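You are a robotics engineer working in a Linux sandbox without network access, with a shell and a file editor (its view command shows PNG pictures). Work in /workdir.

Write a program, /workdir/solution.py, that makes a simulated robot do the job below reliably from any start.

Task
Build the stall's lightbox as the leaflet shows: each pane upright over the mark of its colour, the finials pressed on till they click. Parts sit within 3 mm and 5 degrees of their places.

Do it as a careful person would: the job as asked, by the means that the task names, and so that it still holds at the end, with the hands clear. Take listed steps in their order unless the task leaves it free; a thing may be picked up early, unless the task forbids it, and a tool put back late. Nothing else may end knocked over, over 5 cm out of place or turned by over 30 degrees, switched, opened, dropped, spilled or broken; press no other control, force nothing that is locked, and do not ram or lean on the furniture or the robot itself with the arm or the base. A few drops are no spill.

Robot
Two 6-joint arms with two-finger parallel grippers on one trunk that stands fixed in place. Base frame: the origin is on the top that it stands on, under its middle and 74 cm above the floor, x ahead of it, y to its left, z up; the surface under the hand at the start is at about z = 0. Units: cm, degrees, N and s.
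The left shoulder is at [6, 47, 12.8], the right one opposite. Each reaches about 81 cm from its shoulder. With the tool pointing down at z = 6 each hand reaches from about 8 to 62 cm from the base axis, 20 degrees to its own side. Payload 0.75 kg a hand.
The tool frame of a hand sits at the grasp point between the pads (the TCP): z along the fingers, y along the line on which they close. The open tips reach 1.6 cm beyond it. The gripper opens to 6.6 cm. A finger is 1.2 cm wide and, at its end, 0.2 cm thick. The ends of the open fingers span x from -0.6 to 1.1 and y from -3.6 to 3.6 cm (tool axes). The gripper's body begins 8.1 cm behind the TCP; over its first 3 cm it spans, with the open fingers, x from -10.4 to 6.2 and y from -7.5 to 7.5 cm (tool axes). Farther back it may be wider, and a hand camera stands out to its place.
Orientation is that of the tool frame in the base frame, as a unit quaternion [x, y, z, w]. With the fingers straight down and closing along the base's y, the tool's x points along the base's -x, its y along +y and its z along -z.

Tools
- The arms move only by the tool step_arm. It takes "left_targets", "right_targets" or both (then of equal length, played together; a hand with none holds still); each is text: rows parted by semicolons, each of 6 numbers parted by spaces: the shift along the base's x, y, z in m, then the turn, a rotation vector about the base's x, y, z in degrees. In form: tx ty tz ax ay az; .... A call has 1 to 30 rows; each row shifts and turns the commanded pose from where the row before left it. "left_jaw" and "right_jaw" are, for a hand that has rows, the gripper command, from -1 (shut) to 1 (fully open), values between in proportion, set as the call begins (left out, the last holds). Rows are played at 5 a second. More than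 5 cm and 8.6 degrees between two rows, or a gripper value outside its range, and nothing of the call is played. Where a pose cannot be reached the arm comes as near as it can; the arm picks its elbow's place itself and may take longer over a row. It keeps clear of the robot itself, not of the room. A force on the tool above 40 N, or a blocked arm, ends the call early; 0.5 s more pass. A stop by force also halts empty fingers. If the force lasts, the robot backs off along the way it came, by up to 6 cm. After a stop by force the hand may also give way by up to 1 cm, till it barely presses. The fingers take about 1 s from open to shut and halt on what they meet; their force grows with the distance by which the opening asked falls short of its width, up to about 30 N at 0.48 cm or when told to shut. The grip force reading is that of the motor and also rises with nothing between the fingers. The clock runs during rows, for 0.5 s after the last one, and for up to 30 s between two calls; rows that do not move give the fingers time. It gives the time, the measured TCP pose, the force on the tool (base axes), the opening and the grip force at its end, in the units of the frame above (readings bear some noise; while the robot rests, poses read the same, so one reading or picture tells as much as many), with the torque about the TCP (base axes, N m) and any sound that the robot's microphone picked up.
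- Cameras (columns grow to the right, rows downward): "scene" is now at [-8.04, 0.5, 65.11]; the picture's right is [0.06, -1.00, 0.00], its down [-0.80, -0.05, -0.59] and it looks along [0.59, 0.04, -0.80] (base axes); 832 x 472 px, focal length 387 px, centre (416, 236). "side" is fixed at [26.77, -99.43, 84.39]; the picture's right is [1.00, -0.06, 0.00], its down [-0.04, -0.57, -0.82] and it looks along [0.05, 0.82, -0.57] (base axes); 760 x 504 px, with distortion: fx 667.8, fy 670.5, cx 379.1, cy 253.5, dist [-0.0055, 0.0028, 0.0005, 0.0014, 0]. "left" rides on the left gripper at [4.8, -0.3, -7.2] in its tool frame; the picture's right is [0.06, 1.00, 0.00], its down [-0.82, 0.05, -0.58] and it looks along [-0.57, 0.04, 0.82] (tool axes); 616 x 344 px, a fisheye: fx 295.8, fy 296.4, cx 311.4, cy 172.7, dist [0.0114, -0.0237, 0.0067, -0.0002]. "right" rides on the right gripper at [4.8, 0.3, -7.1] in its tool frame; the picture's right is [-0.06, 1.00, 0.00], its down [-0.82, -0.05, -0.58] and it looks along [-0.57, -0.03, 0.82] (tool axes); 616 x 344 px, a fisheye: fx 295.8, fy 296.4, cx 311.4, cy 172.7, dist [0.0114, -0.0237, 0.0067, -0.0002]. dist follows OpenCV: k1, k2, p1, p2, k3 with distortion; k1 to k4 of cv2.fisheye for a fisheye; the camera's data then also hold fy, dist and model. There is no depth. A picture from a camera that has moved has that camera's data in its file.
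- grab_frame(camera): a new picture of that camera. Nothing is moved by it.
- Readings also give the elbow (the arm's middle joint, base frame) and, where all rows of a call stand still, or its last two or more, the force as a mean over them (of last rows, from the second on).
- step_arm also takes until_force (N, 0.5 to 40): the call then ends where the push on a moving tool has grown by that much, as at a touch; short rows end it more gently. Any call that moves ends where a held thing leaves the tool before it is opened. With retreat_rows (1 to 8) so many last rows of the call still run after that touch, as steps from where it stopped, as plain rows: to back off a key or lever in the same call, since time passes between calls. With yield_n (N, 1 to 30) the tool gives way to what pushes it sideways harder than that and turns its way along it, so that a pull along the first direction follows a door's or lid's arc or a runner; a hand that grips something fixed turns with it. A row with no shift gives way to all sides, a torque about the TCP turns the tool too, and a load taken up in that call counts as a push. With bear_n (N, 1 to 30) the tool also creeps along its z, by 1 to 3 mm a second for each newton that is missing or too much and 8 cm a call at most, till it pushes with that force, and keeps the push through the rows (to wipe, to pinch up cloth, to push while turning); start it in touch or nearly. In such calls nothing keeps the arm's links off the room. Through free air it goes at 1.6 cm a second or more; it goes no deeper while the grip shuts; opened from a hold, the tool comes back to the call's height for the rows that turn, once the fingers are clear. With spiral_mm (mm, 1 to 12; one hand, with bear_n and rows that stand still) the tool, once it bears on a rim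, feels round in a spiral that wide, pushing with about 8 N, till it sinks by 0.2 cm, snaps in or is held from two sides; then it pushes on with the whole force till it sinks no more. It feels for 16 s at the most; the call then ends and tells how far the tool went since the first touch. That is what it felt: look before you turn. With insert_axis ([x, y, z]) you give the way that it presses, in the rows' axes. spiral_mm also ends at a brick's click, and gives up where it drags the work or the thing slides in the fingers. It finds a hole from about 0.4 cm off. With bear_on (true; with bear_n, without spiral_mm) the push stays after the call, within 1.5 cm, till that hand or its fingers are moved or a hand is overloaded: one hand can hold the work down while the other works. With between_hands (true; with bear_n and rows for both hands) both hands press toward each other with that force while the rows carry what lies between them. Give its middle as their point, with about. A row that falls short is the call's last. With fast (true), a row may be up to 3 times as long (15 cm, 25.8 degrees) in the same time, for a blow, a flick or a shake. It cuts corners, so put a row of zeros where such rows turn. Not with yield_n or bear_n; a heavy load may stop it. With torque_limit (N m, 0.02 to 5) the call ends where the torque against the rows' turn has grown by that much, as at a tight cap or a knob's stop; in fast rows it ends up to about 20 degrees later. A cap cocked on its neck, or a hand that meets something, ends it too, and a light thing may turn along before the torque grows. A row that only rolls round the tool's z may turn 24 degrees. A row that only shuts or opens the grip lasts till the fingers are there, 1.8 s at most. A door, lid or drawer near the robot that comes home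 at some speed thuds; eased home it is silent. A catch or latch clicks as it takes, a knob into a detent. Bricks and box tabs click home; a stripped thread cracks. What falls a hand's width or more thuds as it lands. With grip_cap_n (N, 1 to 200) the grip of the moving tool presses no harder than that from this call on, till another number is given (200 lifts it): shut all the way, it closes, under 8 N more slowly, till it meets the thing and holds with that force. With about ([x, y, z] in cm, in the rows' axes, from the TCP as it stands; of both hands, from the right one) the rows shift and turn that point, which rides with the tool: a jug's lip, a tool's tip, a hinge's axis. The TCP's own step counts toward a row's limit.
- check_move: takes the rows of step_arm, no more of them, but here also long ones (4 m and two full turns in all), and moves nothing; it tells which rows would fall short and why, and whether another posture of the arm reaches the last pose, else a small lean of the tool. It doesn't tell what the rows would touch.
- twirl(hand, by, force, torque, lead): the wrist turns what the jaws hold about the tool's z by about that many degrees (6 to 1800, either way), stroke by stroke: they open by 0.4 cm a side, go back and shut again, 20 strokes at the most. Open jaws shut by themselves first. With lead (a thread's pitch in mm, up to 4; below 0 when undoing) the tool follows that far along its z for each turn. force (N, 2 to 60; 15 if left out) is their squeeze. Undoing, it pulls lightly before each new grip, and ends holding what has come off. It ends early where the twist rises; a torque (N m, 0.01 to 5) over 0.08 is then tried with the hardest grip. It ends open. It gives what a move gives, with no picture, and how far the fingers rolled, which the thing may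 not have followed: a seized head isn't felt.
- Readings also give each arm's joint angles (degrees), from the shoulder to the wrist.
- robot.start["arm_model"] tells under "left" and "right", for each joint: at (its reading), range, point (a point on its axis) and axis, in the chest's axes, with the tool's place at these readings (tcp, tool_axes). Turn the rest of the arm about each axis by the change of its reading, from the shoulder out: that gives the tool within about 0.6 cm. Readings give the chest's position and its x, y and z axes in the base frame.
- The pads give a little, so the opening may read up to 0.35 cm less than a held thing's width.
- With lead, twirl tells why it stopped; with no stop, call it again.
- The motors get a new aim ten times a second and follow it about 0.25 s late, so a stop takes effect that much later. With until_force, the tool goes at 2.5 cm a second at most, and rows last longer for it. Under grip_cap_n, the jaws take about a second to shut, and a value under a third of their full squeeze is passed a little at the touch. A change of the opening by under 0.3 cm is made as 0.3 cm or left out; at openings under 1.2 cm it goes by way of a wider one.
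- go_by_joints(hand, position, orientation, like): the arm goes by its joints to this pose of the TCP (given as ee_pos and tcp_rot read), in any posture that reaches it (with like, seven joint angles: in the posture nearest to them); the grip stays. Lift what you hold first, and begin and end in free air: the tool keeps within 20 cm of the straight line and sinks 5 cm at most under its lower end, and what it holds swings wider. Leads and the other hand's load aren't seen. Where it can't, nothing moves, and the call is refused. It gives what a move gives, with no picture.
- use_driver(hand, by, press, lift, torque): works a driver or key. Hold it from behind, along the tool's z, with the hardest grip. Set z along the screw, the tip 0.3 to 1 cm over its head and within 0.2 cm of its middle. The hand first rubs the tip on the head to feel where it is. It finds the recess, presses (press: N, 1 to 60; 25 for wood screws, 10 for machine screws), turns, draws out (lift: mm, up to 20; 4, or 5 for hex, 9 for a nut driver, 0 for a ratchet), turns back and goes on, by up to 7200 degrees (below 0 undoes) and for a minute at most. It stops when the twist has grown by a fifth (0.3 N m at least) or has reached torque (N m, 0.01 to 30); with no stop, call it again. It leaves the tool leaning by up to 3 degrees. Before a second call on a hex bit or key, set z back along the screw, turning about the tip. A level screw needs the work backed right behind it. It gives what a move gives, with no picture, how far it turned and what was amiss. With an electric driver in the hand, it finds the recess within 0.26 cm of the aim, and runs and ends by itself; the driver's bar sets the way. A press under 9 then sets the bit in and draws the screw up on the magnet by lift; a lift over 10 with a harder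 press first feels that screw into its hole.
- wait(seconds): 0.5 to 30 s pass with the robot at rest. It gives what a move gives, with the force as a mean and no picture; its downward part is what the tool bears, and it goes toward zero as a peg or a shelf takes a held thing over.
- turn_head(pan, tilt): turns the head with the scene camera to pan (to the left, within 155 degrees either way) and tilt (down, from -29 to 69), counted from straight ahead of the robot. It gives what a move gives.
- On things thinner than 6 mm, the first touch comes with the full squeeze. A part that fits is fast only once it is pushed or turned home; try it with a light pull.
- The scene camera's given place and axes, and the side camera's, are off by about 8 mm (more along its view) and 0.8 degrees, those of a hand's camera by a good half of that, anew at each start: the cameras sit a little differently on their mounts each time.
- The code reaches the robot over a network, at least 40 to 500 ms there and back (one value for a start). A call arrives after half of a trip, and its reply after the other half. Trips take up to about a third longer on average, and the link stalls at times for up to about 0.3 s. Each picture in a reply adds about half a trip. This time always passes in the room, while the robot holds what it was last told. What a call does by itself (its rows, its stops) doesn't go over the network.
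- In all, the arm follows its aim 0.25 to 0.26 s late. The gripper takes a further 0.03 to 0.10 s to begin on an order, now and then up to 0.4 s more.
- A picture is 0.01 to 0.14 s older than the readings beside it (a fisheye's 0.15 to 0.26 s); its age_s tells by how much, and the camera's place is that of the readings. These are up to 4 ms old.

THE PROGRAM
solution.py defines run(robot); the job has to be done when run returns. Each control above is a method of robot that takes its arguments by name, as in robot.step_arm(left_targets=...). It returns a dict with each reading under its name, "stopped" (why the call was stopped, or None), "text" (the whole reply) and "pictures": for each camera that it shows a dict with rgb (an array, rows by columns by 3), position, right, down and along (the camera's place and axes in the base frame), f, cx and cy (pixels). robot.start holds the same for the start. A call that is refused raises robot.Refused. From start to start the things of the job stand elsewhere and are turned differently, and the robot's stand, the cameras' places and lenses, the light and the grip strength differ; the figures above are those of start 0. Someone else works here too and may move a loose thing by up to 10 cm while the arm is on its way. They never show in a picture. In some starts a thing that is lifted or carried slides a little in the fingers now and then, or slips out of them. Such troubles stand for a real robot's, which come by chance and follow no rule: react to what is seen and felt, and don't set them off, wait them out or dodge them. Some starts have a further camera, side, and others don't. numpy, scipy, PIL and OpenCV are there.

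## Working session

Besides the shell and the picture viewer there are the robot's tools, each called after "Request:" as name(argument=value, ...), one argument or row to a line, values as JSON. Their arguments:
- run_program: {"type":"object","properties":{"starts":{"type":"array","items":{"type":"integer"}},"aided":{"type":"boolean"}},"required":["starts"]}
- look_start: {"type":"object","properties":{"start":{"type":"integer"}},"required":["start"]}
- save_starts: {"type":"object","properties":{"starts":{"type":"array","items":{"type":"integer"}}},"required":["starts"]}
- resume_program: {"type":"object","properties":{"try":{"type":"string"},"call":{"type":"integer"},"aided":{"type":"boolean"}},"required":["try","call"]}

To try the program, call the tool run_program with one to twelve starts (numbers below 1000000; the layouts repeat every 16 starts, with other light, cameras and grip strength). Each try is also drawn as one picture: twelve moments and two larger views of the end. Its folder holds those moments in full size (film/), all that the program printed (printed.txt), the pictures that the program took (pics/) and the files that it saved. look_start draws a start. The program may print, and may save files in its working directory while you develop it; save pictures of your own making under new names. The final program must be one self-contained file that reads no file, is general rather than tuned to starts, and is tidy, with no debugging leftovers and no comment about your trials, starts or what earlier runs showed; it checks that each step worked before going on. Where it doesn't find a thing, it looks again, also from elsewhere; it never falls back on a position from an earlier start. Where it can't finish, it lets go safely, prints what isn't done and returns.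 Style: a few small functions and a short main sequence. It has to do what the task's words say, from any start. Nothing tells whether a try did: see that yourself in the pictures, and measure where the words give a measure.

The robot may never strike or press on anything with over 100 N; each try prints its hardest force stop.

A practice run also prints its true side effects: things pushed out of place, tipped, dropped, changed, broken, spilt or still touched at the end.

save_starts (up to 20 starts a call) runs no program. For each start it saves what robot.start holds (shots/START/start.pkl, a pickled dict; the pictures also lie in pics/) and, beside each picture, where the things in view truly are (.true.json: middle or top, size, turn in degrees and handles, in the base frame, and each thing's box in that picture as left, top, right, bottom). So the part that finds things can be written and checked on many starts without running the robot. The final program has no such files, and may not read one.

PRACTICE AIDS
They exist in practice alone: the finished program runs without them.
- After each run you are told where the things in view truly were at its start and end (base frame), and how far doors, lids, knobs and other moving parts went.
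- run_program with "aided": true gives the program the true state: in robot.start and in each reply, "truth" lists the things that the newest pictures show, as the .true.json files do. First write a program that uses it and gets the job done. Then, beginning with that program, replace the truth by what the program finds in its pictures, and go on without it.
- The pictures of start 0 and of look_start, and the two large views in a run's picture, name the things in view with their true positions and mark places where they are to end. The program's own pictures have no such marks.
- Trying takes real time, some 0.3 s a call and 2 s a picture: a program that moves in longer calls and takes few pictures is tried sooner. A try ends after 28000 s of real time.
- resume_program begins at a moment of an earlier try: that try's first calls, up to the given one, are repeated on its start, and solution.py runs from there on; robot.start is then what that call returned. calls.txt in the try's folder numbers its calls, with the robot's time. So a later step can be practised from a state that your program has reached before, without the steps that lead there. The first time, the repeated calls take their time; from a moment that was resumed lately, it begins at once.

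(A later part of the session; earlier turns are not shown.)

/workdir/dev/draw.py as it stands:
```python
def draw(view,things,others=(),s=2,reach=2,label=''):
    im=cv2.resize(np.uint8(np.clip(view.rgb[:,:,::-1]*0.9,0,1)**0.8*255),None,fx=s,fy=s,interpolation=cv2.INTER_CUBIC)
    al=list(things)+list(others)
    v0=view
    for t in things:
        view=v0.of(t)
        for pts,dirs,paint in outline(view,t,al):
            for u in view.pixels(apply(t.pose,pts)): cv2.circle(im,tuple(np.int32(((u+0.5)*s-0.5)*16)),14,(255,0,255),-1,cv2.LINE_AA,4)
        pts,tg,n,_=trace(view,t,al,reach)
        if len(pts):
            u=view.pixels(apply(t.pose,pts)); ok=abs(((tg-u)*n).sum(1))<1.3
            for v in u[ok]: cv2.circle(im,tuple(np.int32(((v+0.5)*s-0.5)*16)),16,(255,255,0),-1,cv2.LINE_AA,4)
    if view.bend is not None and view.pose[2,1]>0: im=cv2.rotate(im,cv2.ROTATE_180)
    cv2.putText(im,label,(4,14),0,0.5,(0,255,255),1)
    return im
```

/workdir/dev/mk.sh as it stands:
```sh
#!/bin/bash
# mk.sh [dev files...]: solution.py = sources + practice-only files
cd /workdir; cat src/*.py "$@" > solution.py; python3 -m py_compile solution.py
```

```bash
cd /workdir && sed -i 's/^WATCH=.*/WATCH=3600/' dev/full.py && dev/mk.sh dev/draw.py dev/dbg.py dev/full.py && timeout 500 python3 dev/dry.py 0 2>&1 | tail -25; df -h /workdir | tail -1; du -sh runs
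```

```text
0 y2 can R 1.6/10 | pos L 3.2/50 | pos L 2.5/10 | pos L 2.4/30 | pos L 2.0/0 | gre R 2.4/30 | ora R 3.0/40e1 | yel R 3.6/50e1 | pin>L 4.3/20 | roo L 1.9/20 | fin R 2.0/50 | fin R 2.7/40 | fin_L 3.9/20 | fin L 1.7/50 | fin_R 5.2/20 | fin R 1.8/50 cpu 56s robot 1243s
/dev/vda        252G  3.2G   78G   4% /
1.7G	runs
```

Request:
run_program(
  starts=[48,49,50,52,56,57],
  aided=true,
)

```text
start 48: the program ran to its end; ended at 2083 s after 884 calls; force stops 0; side effects: none; picture: runs/030_start48/film.png
truly, at the start (base frame, cm): green lightbox pane middle [46.5, -30.5, 7.1], turned -90.0 degrees; orange lightbox pane middle [35.0, -30.5, 7.1], turned -90.0 degrees; yellow lightbox pane middle [35.0, -17.0, 7.1], turned -90.0 degrees; pink lightbox pane middle [46.5, -17.0, 7.1], turned -90.0 degrees; grooved post middle [45.3, 35.0, 9.0], turned 180.0 degrees; grooved post middle [45.3, 29.0, 9.0], turned 90.0 degrees; grooved post middle [45.3, 23.0, 9.0], turned 180.0 degrees; grooved post middle [45.3, 17.0, 9.0], turned 90.0 degrees; battery candle middle [24.9, -13.4, 4.2], turned -102.0 degrees; lightbox roof middle [32.4, 33.0, 3.5], turned 78.0 degrees; brass finial middle [30.4, -9.0, 1.6], turned 132.0 degrees; brass finial middle [22.4, 9.6, 1.6], turned 58.0 degrees; brass finial middle [28.8, -21.8, 1.6], turned 16.0 degrees; brass finial middle [30.0, -27.1, 1.6], turned -136.0 degrees; lightbox plinth middle [36.8, 2.0, 2.8], turned -90.0 degrees; lightbox board middle [36.8, 2.0, 1.5], turned -90.0 degrees
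truly, at the end (base frame, cm): green lightbox pane middle [31.2, 2.1, 10.1], turned -90.0 degrees; orange lightbox pane middle [36.8, -3.5, 10.1], turned 180.0 degrees; yellow lightbox pane middle [42.3, 2.0, 10.1], turned -90.0 degrees; pink lightbox pane middle [-3.4, -25.8, 0.2], turned 54.0 degrees; grooved post middle [42.3, 7.5, 10.3], turned -180.0 degrees; grooved post middle [31.3, 7.5, 10.3], turned -90.0 degrees; grooved post middle [31.3, -3.5, 10.3], turned 0.0 degrees; grooved post middle [42.3, -3.5, 10.3], turned 91.0 degrees; battery candle middle [36.8, 2.1, 7.2], turned -41.0 degrees; lightbox roof middle [32.4, 33.0, 3.5], turned 78.0 degrees; brass finial middle [30.4, -9.0, 1.6], turned 132.0 degrees; brass finial middle [22.4, 9.6, 1.6], turned 58.0 degrees; brass finial middle [28.8, -21.8, 1.6], turned 16.0 degrees; brass finial middle [30.0, -27.1, 1.6], turned -136.0 degrees; orange t-shirt middle [33.7, -50.8, 3.2], its own corners (two of the hem, then the upper outer ends) [[33.3, -42.9, 0.1], [34.1, -50.1, 0.1], [23.9, -55.7, 0.1], [41.4, -45.3, 0.1]], the middle of its top edge [31.4, -59.2, 0.5], 20% lying open
40.2 -27.8   0.2] yaw 54 tilt 90 | est-true [ 0.4  -1.82  0.03] yaw -47.0 tilt 90.3
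Setback: the pink pane cannot be found.
   in take_stock/take_stock #755 [('left', 6.61, 'None'), ('right', 6.55, 'None')]
   found pane pink 0.52 pink pane true [-40.2 -27.8   0.2] yaw 54 tilt 90 | est-true [ 0.55 -0.98  0.2 ] yaw 4.9 tilt 86.7
   found pane pink 0.42 pink pane true [-40.2 -27.8   0.2] yaw 54 tilt 90 | est-true [-0.25 -1.4   0.84] yaw 38.4 tilt 84.8
Setback: the pink pane cannot be found.
   in take_stock/take_stock #776 [('left', 6.61, 'None'), ('right', 6.55, 'None')]
   found pane pink 0.50 pink pane true [-40.2 -27.8   0.2] yaw 54 tilt 90 | est-true [ 0.59 -1.05  0.25] yaw -12.6 tilt 88.8
   found pane pink 0.47 pink pane true [-40.2 -27.8   0.2] yaw 54 tilt 90 | est-true [-0.13 -1.77  0.64] yaw 35.2 tilt 83.8
Setback: the pink pane cannot be found.
   in take_stock/take_stock #799 [('left', 6.61, 'None'), ('right', 6.55, 'None')]
   found pane pink 0.69 pink pane true [-40.2 -27.8   0.2] yaw 54 tilt 90 | est-true [ 0.6  -1.25  0.15] yaw 47.1 tilt 85.5
   found pane pink 0.49 pink pane true [-40.2 -27.8   0.2] yaw 54 tilt 90 | est-true [ 0.39 -1.86  0.09] yaw -39.3 tilt 90.0
Setback: the pink pane cannot be found.
   in take_stock/take_stock #820 [('left', 6.61, 'None'), ('right', 6.55, 'None')]
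   found pane pink 0.60 pink pane true [-40.2 -27.8   0.2] yaw 54 tilt 90 | est-true [ 0.58 -1.52  0.23] yaw 94.3 tilt 86.3
   found pane pink 0.37 pink pane true [-40.2 -27.8   0.2] yaw 54 tilt 90 | est-true [ 0.23 -1.57  0.64] yaw 61.1 tilt 84.4
Setback: the pink pane cannot be found.
   in take_stock/take_stock #841 [('left', 6.61, 'None'), ('right', 6.55, 'None')]
   found pane pink 0.50 pink pane true [-40.2 -27.8   0.2] yaw 54 tilt 90 | est-true [ 0.59 -1.05  0.25] yaw -12.7 tilt 88.8
   found pane pink 0.53 pink pane true [-40.2 -27.8   0.2] yaw 54 tilt 90 | est-true [-0.14 -1.67  0.6 ] yaw 23.6 tilt 84.6
Setback: the pink pane cannot be found.
   in take_stock/take_stock #862 [('left', 6.61, 'None'), ('right', 6.55, 'None')]
   found pane pink 0.60 pink pane true [-40.2 -27.8   0.2] yaw 54 tilt 90 | est-true [ 0.72 -1.1   0.06] yaw -18.0 tilt 89.2
   found pane pink 0.46 pink pane true [-40.2 -27.8   0.2] yaw 54 tilt 90 | est-true [ 0.1  -1.91  0.29] yaw 7.8 tilt 86.3
Setback: the pink pane cannot be found.
   in take_stock/take_stock #883 [('left', 6.61, 'None'), ('right', 6.55, 'None')]
Gave up: a pane could not be put in
END t=2083 real 3059 cpu 160

start 49: the program did not end by itself; ended at 1556 s after 710 calls; force stops 0; side effects: none; picture: runs/030_start49/film.png
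truly, at the start (base frame, cm): green lightbox pane middle [46.5, -30.5, 7.1], turned -90.0 degrees; orange lightbox pane middle [35.0, -30.5, 7.1], turned -90.0 degrees; yellow lightbox pane middle [35.0, -17.0, 7.1], turned -90.0 degrees; pink lightbox pane middle [46.5, -17.0, 7.1], turned -90.0 degrees; grooved post middle [45.3, 35.0, 9.0], turned 180.0 degrees; grooved post middle [45.3, 29.0, 9.0], turned 90.0 degrees; grooved post middle [45.3, 23.0, 9.0], turned 180.0 degrees; grooved post middle [45.3, 17.0, 9.0], turned 90.0 degrees; battery candle middle [21.5, -4.8, 4.2], turned 174.0 degrees; lightbox roof middle [32.0, 42.3, 3.5], turned -176.0 degrees; brass finial middle [23.4, -17.3, 1.6], turned -8.0 degrees; brass finial middle [28.9, -11.9, 1.6], turned -13.0 degrees; brass finial middle [24.4, -22.2, 1.6], turned -72.0 degrees; brass finial middle [30.4, -29.9, 1.6], turned -19.0 degrees; lightbox plinth middle [36.8, 2.0, 2.8], turned -90.0 degrees; lightbox board middle [36.8, 2.0, 1.5], turned -90.0 degrees
truly, at the end (base frame, cm): green lightbox pane middle [31.3, 1.9, 10.1], turned -90.0 degrees; orange lightbox pane middle [36.8, -3.5, 10.1], turned 180.0 degrees; yellow lightbox pane middle [42.4, 2.0, 10.1], turned -90.0 degrees; pink lightbox pane middle [36.7, 7.4, 10.1], turned 0.0 degrees; grooved post middle [31.3, 7.5, 10.3], turned -90.0 degrees; grooved post middle [31.3, -3.5, 10.3], turned 0.0 degrees; grooved post middle [42.3, -3.5, 10.3], turned 90.0 degrees; grooved post middle [42.3, 7.5, 10.3], turned -177.0 degrees; battery candle middle [36.8, 1.9, 7.2], turned 108.0 degrees; lightbox roof middle [36.9, 2.0, 19.2], turned -90.0 degrees; brass finial middle [23.4, -17.3, 1.6], turned -8.0 degrees; brass finial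 middle [28.9, -11.8, 1.6], turned -13.0 degrees; brass finial middle [42.3, -3.5, 18.6], turned -165.0 degrees; brass finial middle [30.5, -29.9, 1.6], turned -19.0 degrees; lightbox plinth middle [36.8, 2.0, 2.8], turned -90.0 degrees; lightbox board middle [36.8, 2.0, 1.5], turned -90.0 degrees
2 -0.08]
 [65] #626 measure_load finial true [ 5.6 -5.5 19. ] yaw 176 tilt 1 | est-true [0.54 0.13 0.18] yaw 90.4 tilt 2.7 fit 0.45/37 moved [ 0.23 -0.07  0.18  0.2   0.54 -0.18]
 [66] #633 measure_load finial true [ 5.1 -5.7 19.8] yaw 175 tilt 3 | est-true [ 0.33 -0.29 -0.08] yaw 89.9 tilt 3.6 fit 0.35/25 moved [-0.04 -0.18  0.02 -0.96 -0.8  -0.16]
 [67] #637 measure_load finial true [ 5.  -5.7 19.7] yaw 175 tilt 3 | est-true [ 0.49 -0.25 -0.27] yaw 90.3 tilt 2.1 fit 0.49/36 moved [ 0.1  -0.18  0.01 -1.4  -0.28  0.11]
 [68] #644 measure_load finial true [ 5.5 -5.4 20.7] yaw 175 tilt 1 | est-true [ 0.39 -0.27  0.01] yaw 89.6 tilt 0.4 fit 0.56/42 moved [ 0.09 -0.1   0.13 -1.41 -0.16 -0.5 ]
 [69] #651 measure_load finial true [ 5.6 -5.4 20.1] yaw 175 tilt 1 | est-true [ 0.33 -0.38 -0.05] yaw 89.7 tilt 0.4 fit 0.65/47 moved [-0.06 -0.17 -0.08  0.28 -0.14  0.06]
 [70] #659 measure_load finial true [ 5.5 -5.5 18.8] yaw 175 tilt 1 | est-true [ 0.28 -0.33  0.  ] yaw 89.4 tilt 0.5 fit 0.33/21 moved [-0.11 -0.19 -0.02  0.15 -0.7   0.08]
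 [71] #663 measure_load finial true [ 5.5 -5.5 18.7] yaw 175 tilt 1 | est-true [ 0.47  0.38 -0.  ] yaw 89.2 tilt 7.2 fit 0.33/27 moved [-0.03 -0.16 -0.04  1.09  3.55  0.42]
Setback: the finial cannot be made out in the fingers.
   in put_in/put_in/insert/enter/measure_load #663 [('left', 6.6, 'None'), ('right', 1.6, 'finial')]
JOB #666 finial [ 5.82 -5.72 19.73] right   held cost 1.3 z 1.8 tilt +51 az 110 early 0 t=1472 cpu 1
 [72] #673 measure_load finial true [ 4.5 -5.2 20.7] yaw -166 tilt 2 | est-true [ 0.25 -0.06 -0.02] yaw 109.4 tilt 3.5 fit 0.58/39 moved [-0.03  0.01  0.1  -1.31 -0.86  0.17]
 [73] #681 measure_load finial true [ 5.6 -5.5 20.2] yaw -165 tilt 1 | est-true [ 0.23 -0.17  0.03] yaw 109.7 tilt 1.6 fit 0.72/50 moved [-0.07 -0.13  0.09 -0.71  1.33  0.11]
 [74] #689 measure_load finial true [ 5.4 -5.5 18.8] yaw -165 tilt 2 | est-true [ 0.14 -0.05 -0.17] yaw 109.8 tilt 0.3 fit 0.46/31 moved [-0.12 -0.03 -0.07 -0.39  0.75  0.04]
 [75] #697 put_in finial true [ 5.5 -5.5 18.7] yaw -166 tilt 0 | est-true [ 0.37 -0.03 -0.15] yaw 110.3 tilt 1.2 fit 0.59/48 moved [ 0.06 -0.06 -0.03 -0.13  1.11  0.32]
 [76] #699 press finial true [ 5.5 -5.5 18.7] yaw -166 tilt 0 | est-true [ 0.11  0.21 -0.13] yaw 111.0 tilt 1.2 fit 0.81/21 moved [-0.05  0.08  0.   -0.37 -0.02  0.34]
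   #707 t=1550  ['heard: snap']
   pressed right [-1.1 -2.  15.4] 1
DONE finial [ 0.14  0.15 -0.03 -0.53  1.13  1.05] (array([ 5.5, -5.5, 18.6]), -165.0, 0) t=1556

start 50: the program ran to its end; ended at 1719 s after 864 calls; force stops 0; side effects: none; picture: runs/030_start50/film.png
truly, at the start (base frame, cm): green lightbox pane middle [46.5, -35.5, 7.1], turned -90.0 degrees; orange lightbox pane middle [35.0, -35.5, 7.1], turned -90.0 degrees; yellow lightbox pane middle [35.0, -22.0, 7.1], turned -90.0 degrees; pink lightbox pane middle [46.5, -22.0, 7.1], turned -90.0 degrees; grooved post middle [45.3, 30.0, 9.0], turned 180.0 degrees; grooved post middle [45.3, 24.0, 9.0], turned 90.0 degrees; grooved post middle [45.3, 18.0, 9.0], turned 180.0 degrees; grooved post middle [45.3, 12.0, 9.0], turned 90.0 degrees; battery candle middle [21.0, -4.4, 4.2], turned -91.0 degrees; lightbox roof middle [31.7, 32.8, 3.5], turned 59.0 degrees; brass finial middle [24.9, 6.5, 1.6], turned 163.0 degrees; brass finial middle [41.7, -27.1, 1.6], turned 80.0 degrees; brass finial middle [29.0, -29.4, 1.6], turned -105.0 degrees; brass finial middle [24.5, -30.5, 1.6], turned 38.0 degrees; lightbox plinth middle [36.8, -3.0, 2.8], turned -90.0 degrees; lightbox board middle [36.8, -3.0, 1.5], turned -90.0 degrees
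truly, at the end (base frame, cm): green lightbox pane middle [31.4, -2.9, 10.1], turned -90.0 degrees; orange lightbox pane middle [36.9, -8.5, 10.1], turned -179.0 degrees; yellow lightbox pane middle [42.3, -2.9, 10.1], turned -90.0 degrees; pink lightbox pane middle [36.8, 2.6, 10.1], turned -179.0 degrees; grooved post middle [31.3, 2.5, 10.3], turned -90.0 degrees; grooved post middle [31.3, -8.5, 10.3], turned 0.0 degrees; grooved post middle [42.3, -8.4, 10.3], turned 90.0 degrees; grooved post middle [42.3, 2.6, 10.3], turned -180.0 degrees; battery candle middle [36.8, -2.9, 7.2], turned -42.0 degrees; lightbox roof middle [36.8, -2.9, 19.2], turned 89.0 degrees; brass finial middle [24.9, 6.5, 1.6], turned 163.0 degrees; brass finial middle [37.1, -17.6, 1.6], turned 142.0 degrees; brass finial middle [42.3, -8.3, 18.7], turned -151.0 degrees; brass finial middle [41.8, -17.5, 1.6], turned 172.0 degrees; orange t-shirt middle [33.7, -55.8, 3.2], its own corners (two of the hem, then the upper outer ends) [[33.3, -47.9, 0.1], [34.1, -55.1, 0.1], [23.9, -60.7, 0.1], [41.4, -50.3, 0.1]], the middle of its top edge [31.4, -64.2, 0.5], 20% lying open
 ('right', 1.58, 'finial')]
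JOB #791 finial [ 4.5  -8.84 19.34] right   held cost 0.9 z 2.3 tilt +54 az 91 early 0 t=1535 cpu 1
 [84] #797 measure_load finial true [ 4.7 -5.3 21.5] yaw 172 tilt 54 | est-true [ 0.03  0.15 -0.54] yaw 90.2 tilt 2.2 fit 0.39/32 moved [-0.1  -0.17  0.02  0.89  0.45  0.02]
 [85] #801 measure_load finial true [ 4.7 -5.3 21.5] yaw 172 tilt 54 | est-true [-0.18  0.34 -0.42] yaw 89.9 tilt 3.4 fit 0.44/34 moved [-0.25 -0.08  0.08  0.9  -0.92 -0.25]
 [86] #808 measure_load finial true [ 4.4 -9.3 20.3] yaw 173 tilt 57 | est-true [-0.2   0.16  0.09] yaw 90.0 tilt 4.4 fit 0.49/34 moved [-0.1  -0.18  0.03 -1.11  1.95  0.  ]
 [87] #816 measure_load finial true [ 4.2 -9.5 19.9] yaw 172 tilt 53 | est-true [-0.15  0.09 -0.01] yaw 90.3 tilt 0.3 fit 0.52/33 moved [-0.11 -0.05 -0.04 -0.47 -0.11  0.16]
 [88] #825 measure_load finial true [ 3.9 -9.5 18.7] yaw 172 tilt 53 | est-true [-0.42  0.02  0.11] yaw 90.4 tilt 3.0 fit 0.43/26 moved [-0.2  -0.1  -0.06  1.17 -0.37  0.63]
   #828 t=1590  ['heard: thud']
 [89] #833 put_in finial true [ 5.5 -5.3 18.7] yaw -151 tilt 0 | est-true [-1.77 -3.8  -0.95] yaw 90.1 tilt 0.9 fit 0.38/15 moved [-0.04  0.12 -0.15 -0.25  0.34  0.05]
 [90] #837 put_in finial true [ 5.5 -5.3 18.7] yaw -151 tilt 0 | est-true [-1.68 -3.71 -1.07] yaw 89.9 tilt 0.9 fit 0.30/14 moved [ 0.06  0.1  -0.15  0.43  0.13 -0.11]
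Setback: the finial is not in its place.
   in put_in/put_in/lose #837 [('left', 6.6, 'None'), ('right', 2.96, 'None')]
   found finial None 1.01 finial true [  5.  -14.5   1.6] yaw 172 tilt 90 | est-true [-0.05 -0.47  0.05] yaw -94.3 tilt 91.0
JOB #859 finial [-12.15   8.24   1.64] left  setdown  cost 4.3 z 1.8 tilt -50 az 60 early 0 t=1657 cpu 24
 [91] #861 seize finial true [-11.9   9.5   1.6] yaw 163 tilt 89 | est-true [-0.19 -0.93 -0.11] yaw 66.0 tilt 93.9 fit 0.97/29 moved [-0.02 -0.03 -0.04 -0.02 -0.03 -0.05]
Setback: the finial is not quite where it seemed to be.
   in fetch/pick/seize #861 [('left', 6.6, 'None'), ('right', 6.56, 'None')]
JOB #861 finial [-11.7    9.81   1.58] left  setdown  cost 4.3 z 0.6 tilt -50 az -120 early 0 t=1686 cpu 25
 [92] #863 seize finial true [-11.9   9.5   1.6] yaw 163 tilt 89 | est-true [ 0.07 -0.11  0.01] yaw 92.1 tilt 87.8 fit 0.87/27 moved [-0.03  0.03  0.   -0.06  0.02 -0.31]
Setback: the finial is not quite where it seemed to be.
   in fetch/pick/seize #863 [('left', 6.6, 'None'), ('right', 6.56, 'None')]
Gave up: a finial could not be put in
END t=1719 real 3053 cpu 173

start 52: the program did not end by itself; ended at 1629 s after 839 calls; force stops 0; side effects: sl finial2 is still touched; sl roof is still touched; picture: runs/030_start52/film.png
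truly, at the start (base frame, cm): green lightbox pane middle [46.5, -20.5, 7.1], turned -90.0 degrees; orange lightbox pane middle [35.0, -20.5, 7.1], turned -90.0 degrees; yellow lightbox pane middle [35.0, -7.0, 7.1], turned -90.0 degrees; pink lightbox pane middle [46.5, -7.0, 7.1], turned -90.0 degrees; grooved post middle [45.3, 45.0, 9.0], turned 180.0 degrees; grooved post middle [45.3, 39.0, 9.0], turned 90.0 degrees; grooved post middle [45.3, 33.0, 9.0], turned 180.0 degrees; grooved post middle [45.3, 27.0, 9.0], turned 90.0 degrees; battery candle middle [18.5, 10.6, 3.4], turned -64.0 degrees; lightbox roof middle [30.7, 38.8, 3.5], turned 91.0 degrees; brass finial middle [22.9, -0.8, 1.6], turned -179.0 degrees; brass finial middle [18.4, 19.8, 0.8], turned 42.0 degrees; brass finial middle [20.8, -14.7, 1.6], turned 175.0 degrees; brass finial middle [32.1, -24.4, 1.6], turned 172.0 degrees; lightbox plinth middle [36.8, 12.0, 2.8], turned -90.0 degrees; lightbox board middle [36.8, 12.0, 1.5], turned -90.0 degrees
truly, at the end (base frame, cm): green lightbox pane middle [31.2, 11.6, 10.3], turned -90.0 degrees; orange lightbox pane middle [36.7, 6.0, 10.1], turned -1.0 degrees; yellow lightbox pane middle [42.2, 11.5, 10.3], turned -90.0 degrees; pink lightbox pane middle [36.7, 17.0, 10.0], turned 0.0 degrees; grooved post middle [42.3, 17.0, 10.3], turned 180.0 degrees; grooved post middle [42.1, 5.9, 10.3], turned 90.0 degrees; grooved post middle [31.2, 6.0, 10.3], turned 0.0 degrees; grooved post middle [31.3, 17.1, 10.3], turned -90.0 degrees; battery candle middle [36.8, 12.0, 7.2], turned 41.0 degrees; lightbox roof middle [36.7, 10.8, 19.6], turned -91.0 degrees; brass finial middle [42.1, 4.6, 20.8], turned -146.0 degrees; brass finial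 middle [18.4, 19.8, 0.8], turned 42.0 degrees; brass finial middle [42.0, 5.1, 18.6], turned -168.0 degrees; brass finial middle [32.1, -24.4, 1.6], turned 172.0 degrees; lightbox plinth middle [36.8, 12.0, 2.8], turned -90.0 degrees; lightbox board middle [36.8, 12.0, 1.5], turned -90.0 degrees
34 finial true [ -4.7 -36.4   1.6] yaw 172 tilt 89 | est-true [ 6.77 -7.15 -0.77] yaw 69.9 tilt 90.2
Setback: the finial cannot be found.
   in take_stock/take_stock #728 [('left', 6.61, 'None'), ('right', 6.57, 'None')]
   found finial None 0.61 finial true [ 5.5 -5.5 18.7] yaw -168 tilt 0 | est-true [  2.08  -1.72 -16.6 ] yaw -0.2 tilt 2.0
   found finial None 0.45 finial true [ 5.5 -5.5 18.7] yaw -168 tilt 0 | est-true [  2.09  -1.75 -16.59] yaw 2.8 tilt 2.3
Setback: the finial cannot be found.
   in take_stock/take_stock #749 [('left', 6.61, 'None'), ('right', 6.57, 'None')]
   found finial None 0.57 finial true [ 5.5 -5.5 18.7] yaw -168 tilt 0 | est-true [  2.29  -1.67 -16.61] yaw 3.3 tilt 1.7
   found finial None 0.62 finial true [ 5.5 -5.5 18.7] yaw -168 tilt 0 | est-true [  2.26  -1.69 -16.61] yaw 3.9 tilt 3.9
JOB #771 finial [-13.76 -14.05   1.69] right    cost 3.6 z 1.5 tilt -90 az 110 early 0 t=1518 cpu 1
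 [70] #774 seize finial true [-13.9 -12.8   1.6] yaw -179 tilt 89 | est-true [ 0.27 -0.25 -0.01] yaw -50.0 tilt 91.0 fit 0.88/29 moved [-0.    0.04 -0.01 -0.09 -0.04  0.17]
 [71] #786 measure_load finial true [ 5.  -5.7 21.4] yaw -155 tilt 2 | est-true [ 0.29  0.04 -0.23] yaw 111.0 tilt 3.6 fit 0.69/59 moved [ 0.16  0.11 -0.04 -1.71  0.27 -0.02]
   #791 t=1560  ['heard: snap']
 [72] #796 measure_load finial true [ 5.  -6.  21.2] yaw -152 tilt 3 | est-true [ 0.19 -0.07 -0.53] yaw 109.9 tilt 0.4 fit 0.51/43 moved [-0.03 -0.13 -0.23 -0.69  0.14 -0.01]
 [73] #806 measure_load finial true [ 5.1 -6.3 21.2] yaw -143 tilt 6 | est-true [ 0.1  -0.04 -0.21] yaw 110.5 tilt 6.2 fit 0.62/45 moved [ 0.03  0.12  0.16 -0.93 -1.07 -0.06]
 [74] #816 measure_load finial true [ 5.1 -6.4 21.2] yaw -143 tilt 3 | est-true [ 0.08  0.15 -0.31] yaw 109.8 tilt 4.4 fit 0.49/37 moved [ 0.08  0.1  -0.01 -0.51 -0.11 -0.13]
 [75] #825 measure_load finial true [ 5.  -6.5 21.2] yaw -143 tilt 2 | est-true [ 0.09  0.21 -0.06] yaw 109.7 tilt 2.6 fit 0.58/42 moved [-0.04  0.13  0.14  0.85 -0.65  0.01]
 [76] #834 measure_load finial true [ 5.2 -6.8 18.6] yaw -167 tilt 5 | est-true [ 0.31 -0.25  1.04] yaw 109.8 tilt 2.8 fit 0.27/22 moved [-0.06 -0.14  0.07 -0.19  1.03  0.22]
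 [77] #838 measure_load finial true [ 5.3 -7.4 20.8] yaw -146 tilt 18 | est-true [ 0.14  0.19 -0.06] yaw 109.7 tilt 11.2 fit 0.59/60 moved [-0.06 -0.26  0.11  1.96 -1.33 -0.22]
Setback: the finial has shifted in the fingers.
   in put_in/put_in/insert/enter #838 [('left', 6.61, 'None'), ('right', 1.63, 'finial')]

start 56: the program did not end by itself; ended at 540 s after 282 calls; force stops 0; side effects: none; picture: runs/030_start56/film.png
truly, at the start (base frame, cm): green lightbox pane middle [46.5, -30.5, 7.1], turned -90.0 degrees; orange lightbox pane middle [35.0, -30.5, 7.1], turned -90.0 degrees; yellow lightbox pane middle [35.0, -17.0, 7.1], turned -90.0 degrees; pink lightbox pane middle [46.5, -17.0, 7.1], turned -90.0 degrees; grooved post middle [45.3, 35.0, 9.0], turned -180.0 degrees; grooved post middle [45.3, 29.0, 9.0], turned 90.0 degrees; grooved post middle [45.3, 23.0, 9.0], turned -180.0 degrees; grooved post middle [45.3, 17.0, 9.0], turned 90.0 degrees; battery candle middle [15.7, 11.6, 1.9], turned -88.0 degrees; lightbox roof middle [32.3, 32.8, 3.5], turned -99.0 degrees; brass finial middle [26.5, -20.1, 1.6], turned 96.0 degrees; brass finial middle [19.0, 2.5, 0.8], turned 9.0 degrees; brass finial middle [17.0, -21.5, 0.8], turned -5.0 degrees; brass finial middle [26.9, -35.2, 1.6], turned 46.0 degrees; lightbox plinth middle [36.8, 2.0, 2.8], turned -90.0 degrees; lightbox board middle [36.8, 2.0, 1.5], turned -90.0 degrees
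truly, at the end (base frame, cm): green lightbox pane middle [46.5, -30.5, 7.1], turned -90.0 degrees; orange lightbox pane middle [35.0, -30.5, 7.1], turned -90.0 degrees; yellow lightbox pane middle [35.0, -17.0, 7.1], turned -90.0 degrees; pink lightbox pane middle [46.5, -17.0, 7.1], turned -90.0 degrees; grooved post middle [42.3, 7.5, 10.3], turned -179.0 degrees; grooved post middle [47.3, 10.1, 1.7], turned 55.0 degrees; grooved post middle [31.3, -3.5, 10.3], turned -1.0 degrees; grooved post middle [42.3, -3.5, 10.3], turned 89.0 degrees; battery candle middle [36.8, 2.0, 7.2], turned 131.0 degrees; lightbox roof middle [32.3, 32.8, 3.5], turned -99.0 degrees; brass finial middle [26.5, -20.1, 1.6], turned 96.0 degrees; brass finial middle [19.0, 2.5, 0.8], turned 9.0 degrees; brass finial middle [17.0, -21.5, 0.8], turned -5.0 degrees; brass finial middle [26.9, -35.2, 1.6], turned 46.0 degrees; lightbox leaflet middle [63.6, 2.0, 13.3], turned -90.0 degrees; lightbox plinth middle [36.8, 2.0, 2.8], turned -90.0 degrees
st-true [ 0.01 -0.05  0.07] yaw 180.0 tilt 0.8 fit 0.45/124 moved [-0.08 -0.09  0.02 -0.66  0.29 -0.1 ]
 [16] #187 put_in post true [ 5.5  5.5 10.3] yaw -179 tilt 0 | est-true [-0.06 -0.01 -0.01] yaw -179.9 tilt 0.0 fit 0.72/273 moved [-0.05  0.02 -0.05 -0.04 -0.05  0.15]
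DONE post [-0.01  0.04 -0.06  0.01 -0.04  0.15] (array([ 5.5,  5.5, 10.3]), -179.0, 0) t=354
JOB #187 post [ 8.51 20.9   0.83] left    cost 2.6 z 9.4 tilt -20 az -90 early 0 t=354 cpu 0
 [17] #190 seize post true [ 8.5 21.   9. ] yaw -180 tilt 0 | est-true [ 0.04  0.02 -0.2 ] yaw -179.6 tilt 0.4 fit 0.85/100 moved [ 0.03  0.15 -0.06 -0.01 -0.14  0.94]
 [18] #204 measure_load post true [-5.6 -5.1 13.3] yaw 0 tilt 2 | est-true [ 0.18 -0.05  0.08] yaw -0.2 tilt 2.6 fit 0.56/196 moved [-0.01 -0.    0.12 -0.03 -0.07  0.08]
 [19] #214 measure_load post true [-5.7 -5.5 12.4] yaw 0 tilt 1 | est-true [ 0.07 -0.09 -0.05] yaw -0.0 tilt 1.3 fit 0.50/169 moved [ 0.02 -0.03 -0.03  0.72 -0.88 -0.03]
 [20] #225 measure_load post true [-5.3 -5.6 12.8] yaw 1 tilt 2 | est-true [0.12 0.08 0.07] yaw 0.6 tilt 2.4 fit 0.61/205 moved [-0.05 -0.14  0.12  1.19  0.04 -0.22]
 [21] #234 measure_load post true [-5.6 -5.5 11. ] yaw 0 tilt 1 | est-true [ 0.09 -0.1   0.01] yaw 0.0 tilt 2.3 fit 0.51/164 moved [ 0.05  0.12 -0.07  2.09 -0.29  0.06]
 [22] #243 put_in post true [-5.5 -5.5 10.3] yaw -1 tilt 0 | est-true [ 0.06  0.05 -0.03] yaw -0.5 tilt 0.2 fit 0.77/295 moved [ 0.01 -0.08  0.01 -0.01 -0.24 -0.55]
DONE post [ 0.02 -0.03 -0.08 -0.21 -0.07 -0.48] (array([-5.5, -5.5, 10.3]), -1.0, 0) t=461
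JOB #243 post [ 8.62 26.89  0.77] left    cost 2.1 z 9.3 tilt -0 az 90 early 0 t=461 cpu 0
 [23] #245 seize post true [ 8.5 27.   9. ] yaw 90 tilt 0 | est-true [ 0.25  0.4  -0.25] yaw 89.8 tilt 0.9 fit 0.58/54 moved [-0.05 -0.11 -0.06 -0.44  0.11  3.52]
   #251 t=478 stopped in row 17 (left hand): the held thing left the tool; the commanded pose is now the measured one ['stopped in row 17 (left hand): the held thing left the tool; the commanded pose is now the measured one']
Setback: the left arm was stopped: stopped in row 17 (left hand): the held thing left the tool; the commanded pose is now the measured one.
   in put_in/put_in/carry/travel/follow/play #251 [('left', 0.0, 'post'), ('right', 6.6, 'None')]
   found post None 0.96 post true [10.5  8.1  1.7] yaw 55 tilt 90 | est-true [ 0.13 -0.06  0.05] yaw 154.1 tilt 90.9
   grooves 3 post true [10.5  8.1  1.7] yaw 55 tilt 90 | est-true [-0.11 -0.08  0.17] yaw -119.7 tilt 89.8

start 57: the program ran to its end; ended at 1607 s after 777 calls; force stops 0; side effects: none; picture: runs/030_start57/film.png
truly, at the start (base frame, cm): green lightbox pane middle [46.5, -35.5, 7.1], turned -90.0 degrees; orange lightbox pane middle [35.0, -35.5, 7.1], turned -90.0 degrees; yellow lightbox pane middle [35.0, -22.0, 7.1], turned -90.0 degrees; pink lightbox pane middle [46.5, -22.0, 7.1], turned -90.0 degrees; grooved post middle [45.3, 30.0, 9.0], turned 180.0 degrees; grooved post middle [45.3, 24.0, 9.0], turned 90.0 degrees; grooved post middle [45.3, 18.0, 9.0], turned 180.0 degrees; grooved post middle [45.3, 12.0, 9.0], turned 90.0 degrees; battery candle middle [18.9, -5.2, 3.7], turned -60.0 degrees; lightbox roof middle [32.7, 34.4, 3.5], turned -116.0 degrees; brass finial middle [28.5, -14.7,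 1.6], turned -139.0 degrees; brass finial middle [19.2, -23.4, 0.8], turned -123.0 degrees; brass finial middle [29.8, -33.1, 1.6], turned -13.0 degrees; brass finial middle [22.9, -28.9, 1.6], turned 164.0 degrees; lightbox plinth middle [36.8, -3.0, 2.8], turned -90.0 degrees; lightbox board middle [36.8, -3.0, 1.5], turned -90.0 degrees
truly, at the end (base frame, cm): green lightbox pane middle [31.3, -3.0, 10.1], turned -90.0 degrees; orange lightbox pane middle [36.7, -8.5, 10.1], turned -179.0 degrees; yellow lightbox pane middle [42.3, -2.9, 10.1], turned -91.0 degrees; pink lightbox pane middle [36.7, 2.5, 10.1], turned -180.0 degrees; grooved post middle [42.3, -8.4, 10.3], turned 89.0 degrees; grooved post middle [42.3, 2.6, 10.3], turned 180.0 degrees; grooved post middle [31.3, 2.5, 10.3], turned -91.0 degrees; grooved post middle [31.3, -8.5, 10.3], turned 0.0 degrees; battery candle middle [36.7, -3.0, 7.2], turned -179.0 degrees; lightbox roof middle [36.8, -3.0, 19.2], turned -90.0 degrees; brass finial middle [28.5, -14.7, 1.6], turned -139.0 degrees; brass finial middle [19.2, -23.4, 0.8], turned -123.0 degrees; brass finial middle [44.5, -15.3, 1.6], turned -170.0 degrees; brass finial middle [42.8, -9.5, 18.6], turned -165.0 degrees; orange t-shirt middle [33.7, -55.8, 3.2], its own corners (two of the hem, then the upper outer ends) [[33.3, -47.9, 0.1], [34.1, -55.1, 0.1], [23.9, -60.7, 0.1], [41.4, -50.3, 0.1]], the middle of its top edge [31.4, -64.2, 0.5], 20% lying open
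/32 moved [-0.06 -0.02 -0.    0.14 -0.01 -0.26]
 [78] #724 measure_load finial true [ 4.7 -5.4 20.6] yaw -166 tilt 1 | est-true [ 0.22  0.05 -0.06] yaw 109.0 tilt 1.7 fit 0.44/34 moved [0.04 0.19 0.   0.63 0.33 0.23]
   #726 t=1503  ['heard: thud']
 [79] #732 measure_load finial true [ 6.3 -6.5 20.3] yaw -165 tilt 0 | est-true [0.35 0.02 0.09] yaw 109.8 tilt 0.5 fit 0.56/43 moved [ 0.15 -0.13  0.07 -0.18 -0.07  0.04]
 [80] #738 measure_load finial true [ 6.3 -6.5 18.7] yaw -165 tilt 1 | est-true [0.32 0.32 0.03] yaw 110.2 tilt 3.4 fit 0.46/32 moved [ 0.05  0.13  0.05 -1.83  2.85  0.16]
 [81] #747 put_in finial true [ 6.  -6.6 18.6] yaw -165 tilt 0 | est-true [ 0.18  0.22 -0.01] yaw 109.7 tilt 2.0 fit 0.65/60 moved [-0.02  0.07  0.07  0.22  1.86 -0.23]
 [82] #750 press finial true [ 6.  -6.6 18.6] yaw -165 tilt 0 | est-true [ 0.1   0.14 -0.01] yaw 109.6 tilt 1.9 fit 0.64/16 moved [ 0.02 -0.06 -0.    0.13 -0.12  0.06]
   pressed right [-0.8 -4.2 36.5] 0
   #763 t=1570 stopped in row 4 (right hand): the held thing left the tool; the commanded pose is now the measured one ['stopped in row 4 (right hand): the held thing left the tool; the commanded pose is now the measured one']
Setback: the right arm was stopped: stopped in row 4 (right hand): the held thing left the tool; the commanded pose is now the measured one.
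   in put_in/put_in/press/let_go/creep/play #763 [('left', 6.59, 'None'), ('right', 0.84, 'None')]
Setback: no hand can bring a finial to its place.
   in choose/choose #766 [('left', 6.59, 'None'), ('right', 2.27, 'None')]
Setback: no hand can bring a finial to its place.
   in choose/choose #769 [('left', 6.59, 'None'), ('right', 3.65, 'None')]
Setback: no hand can bring a finial to its place.
   in choose/choose #772 [('left', 6.59, 'None'), ('right', 5.06, 'None')]
Setback: no hand can bring a finial to its place.
   in choose/choose #775 [('left', 6.59, 'None'), ('right', 6.47, 'None')]
Setback: no hand can bring a finial to its place.
   in choose/choose #775 [('left', 6.59, 'None'), ('right', 6.47, 'None')]
Setback: no hand can bring a finial to its place.
   in choose/choose #775 [('left', 6.59, 'None'), ('right', 6.47, 'None')]
Setback: no hand can bring a finial to its place.
   in choose/choose #775 [('left', 6.59, 'None'), ('right', 6.47, 'None')]
Setback: no hand can bring a finial to its place.
   in choose/choose #775 [('left', 6.59, 'None'), ('right', 6.47, 'None')]
Gave up: a finial could not be put in
END t=1607 real 2748 cpu 103
```

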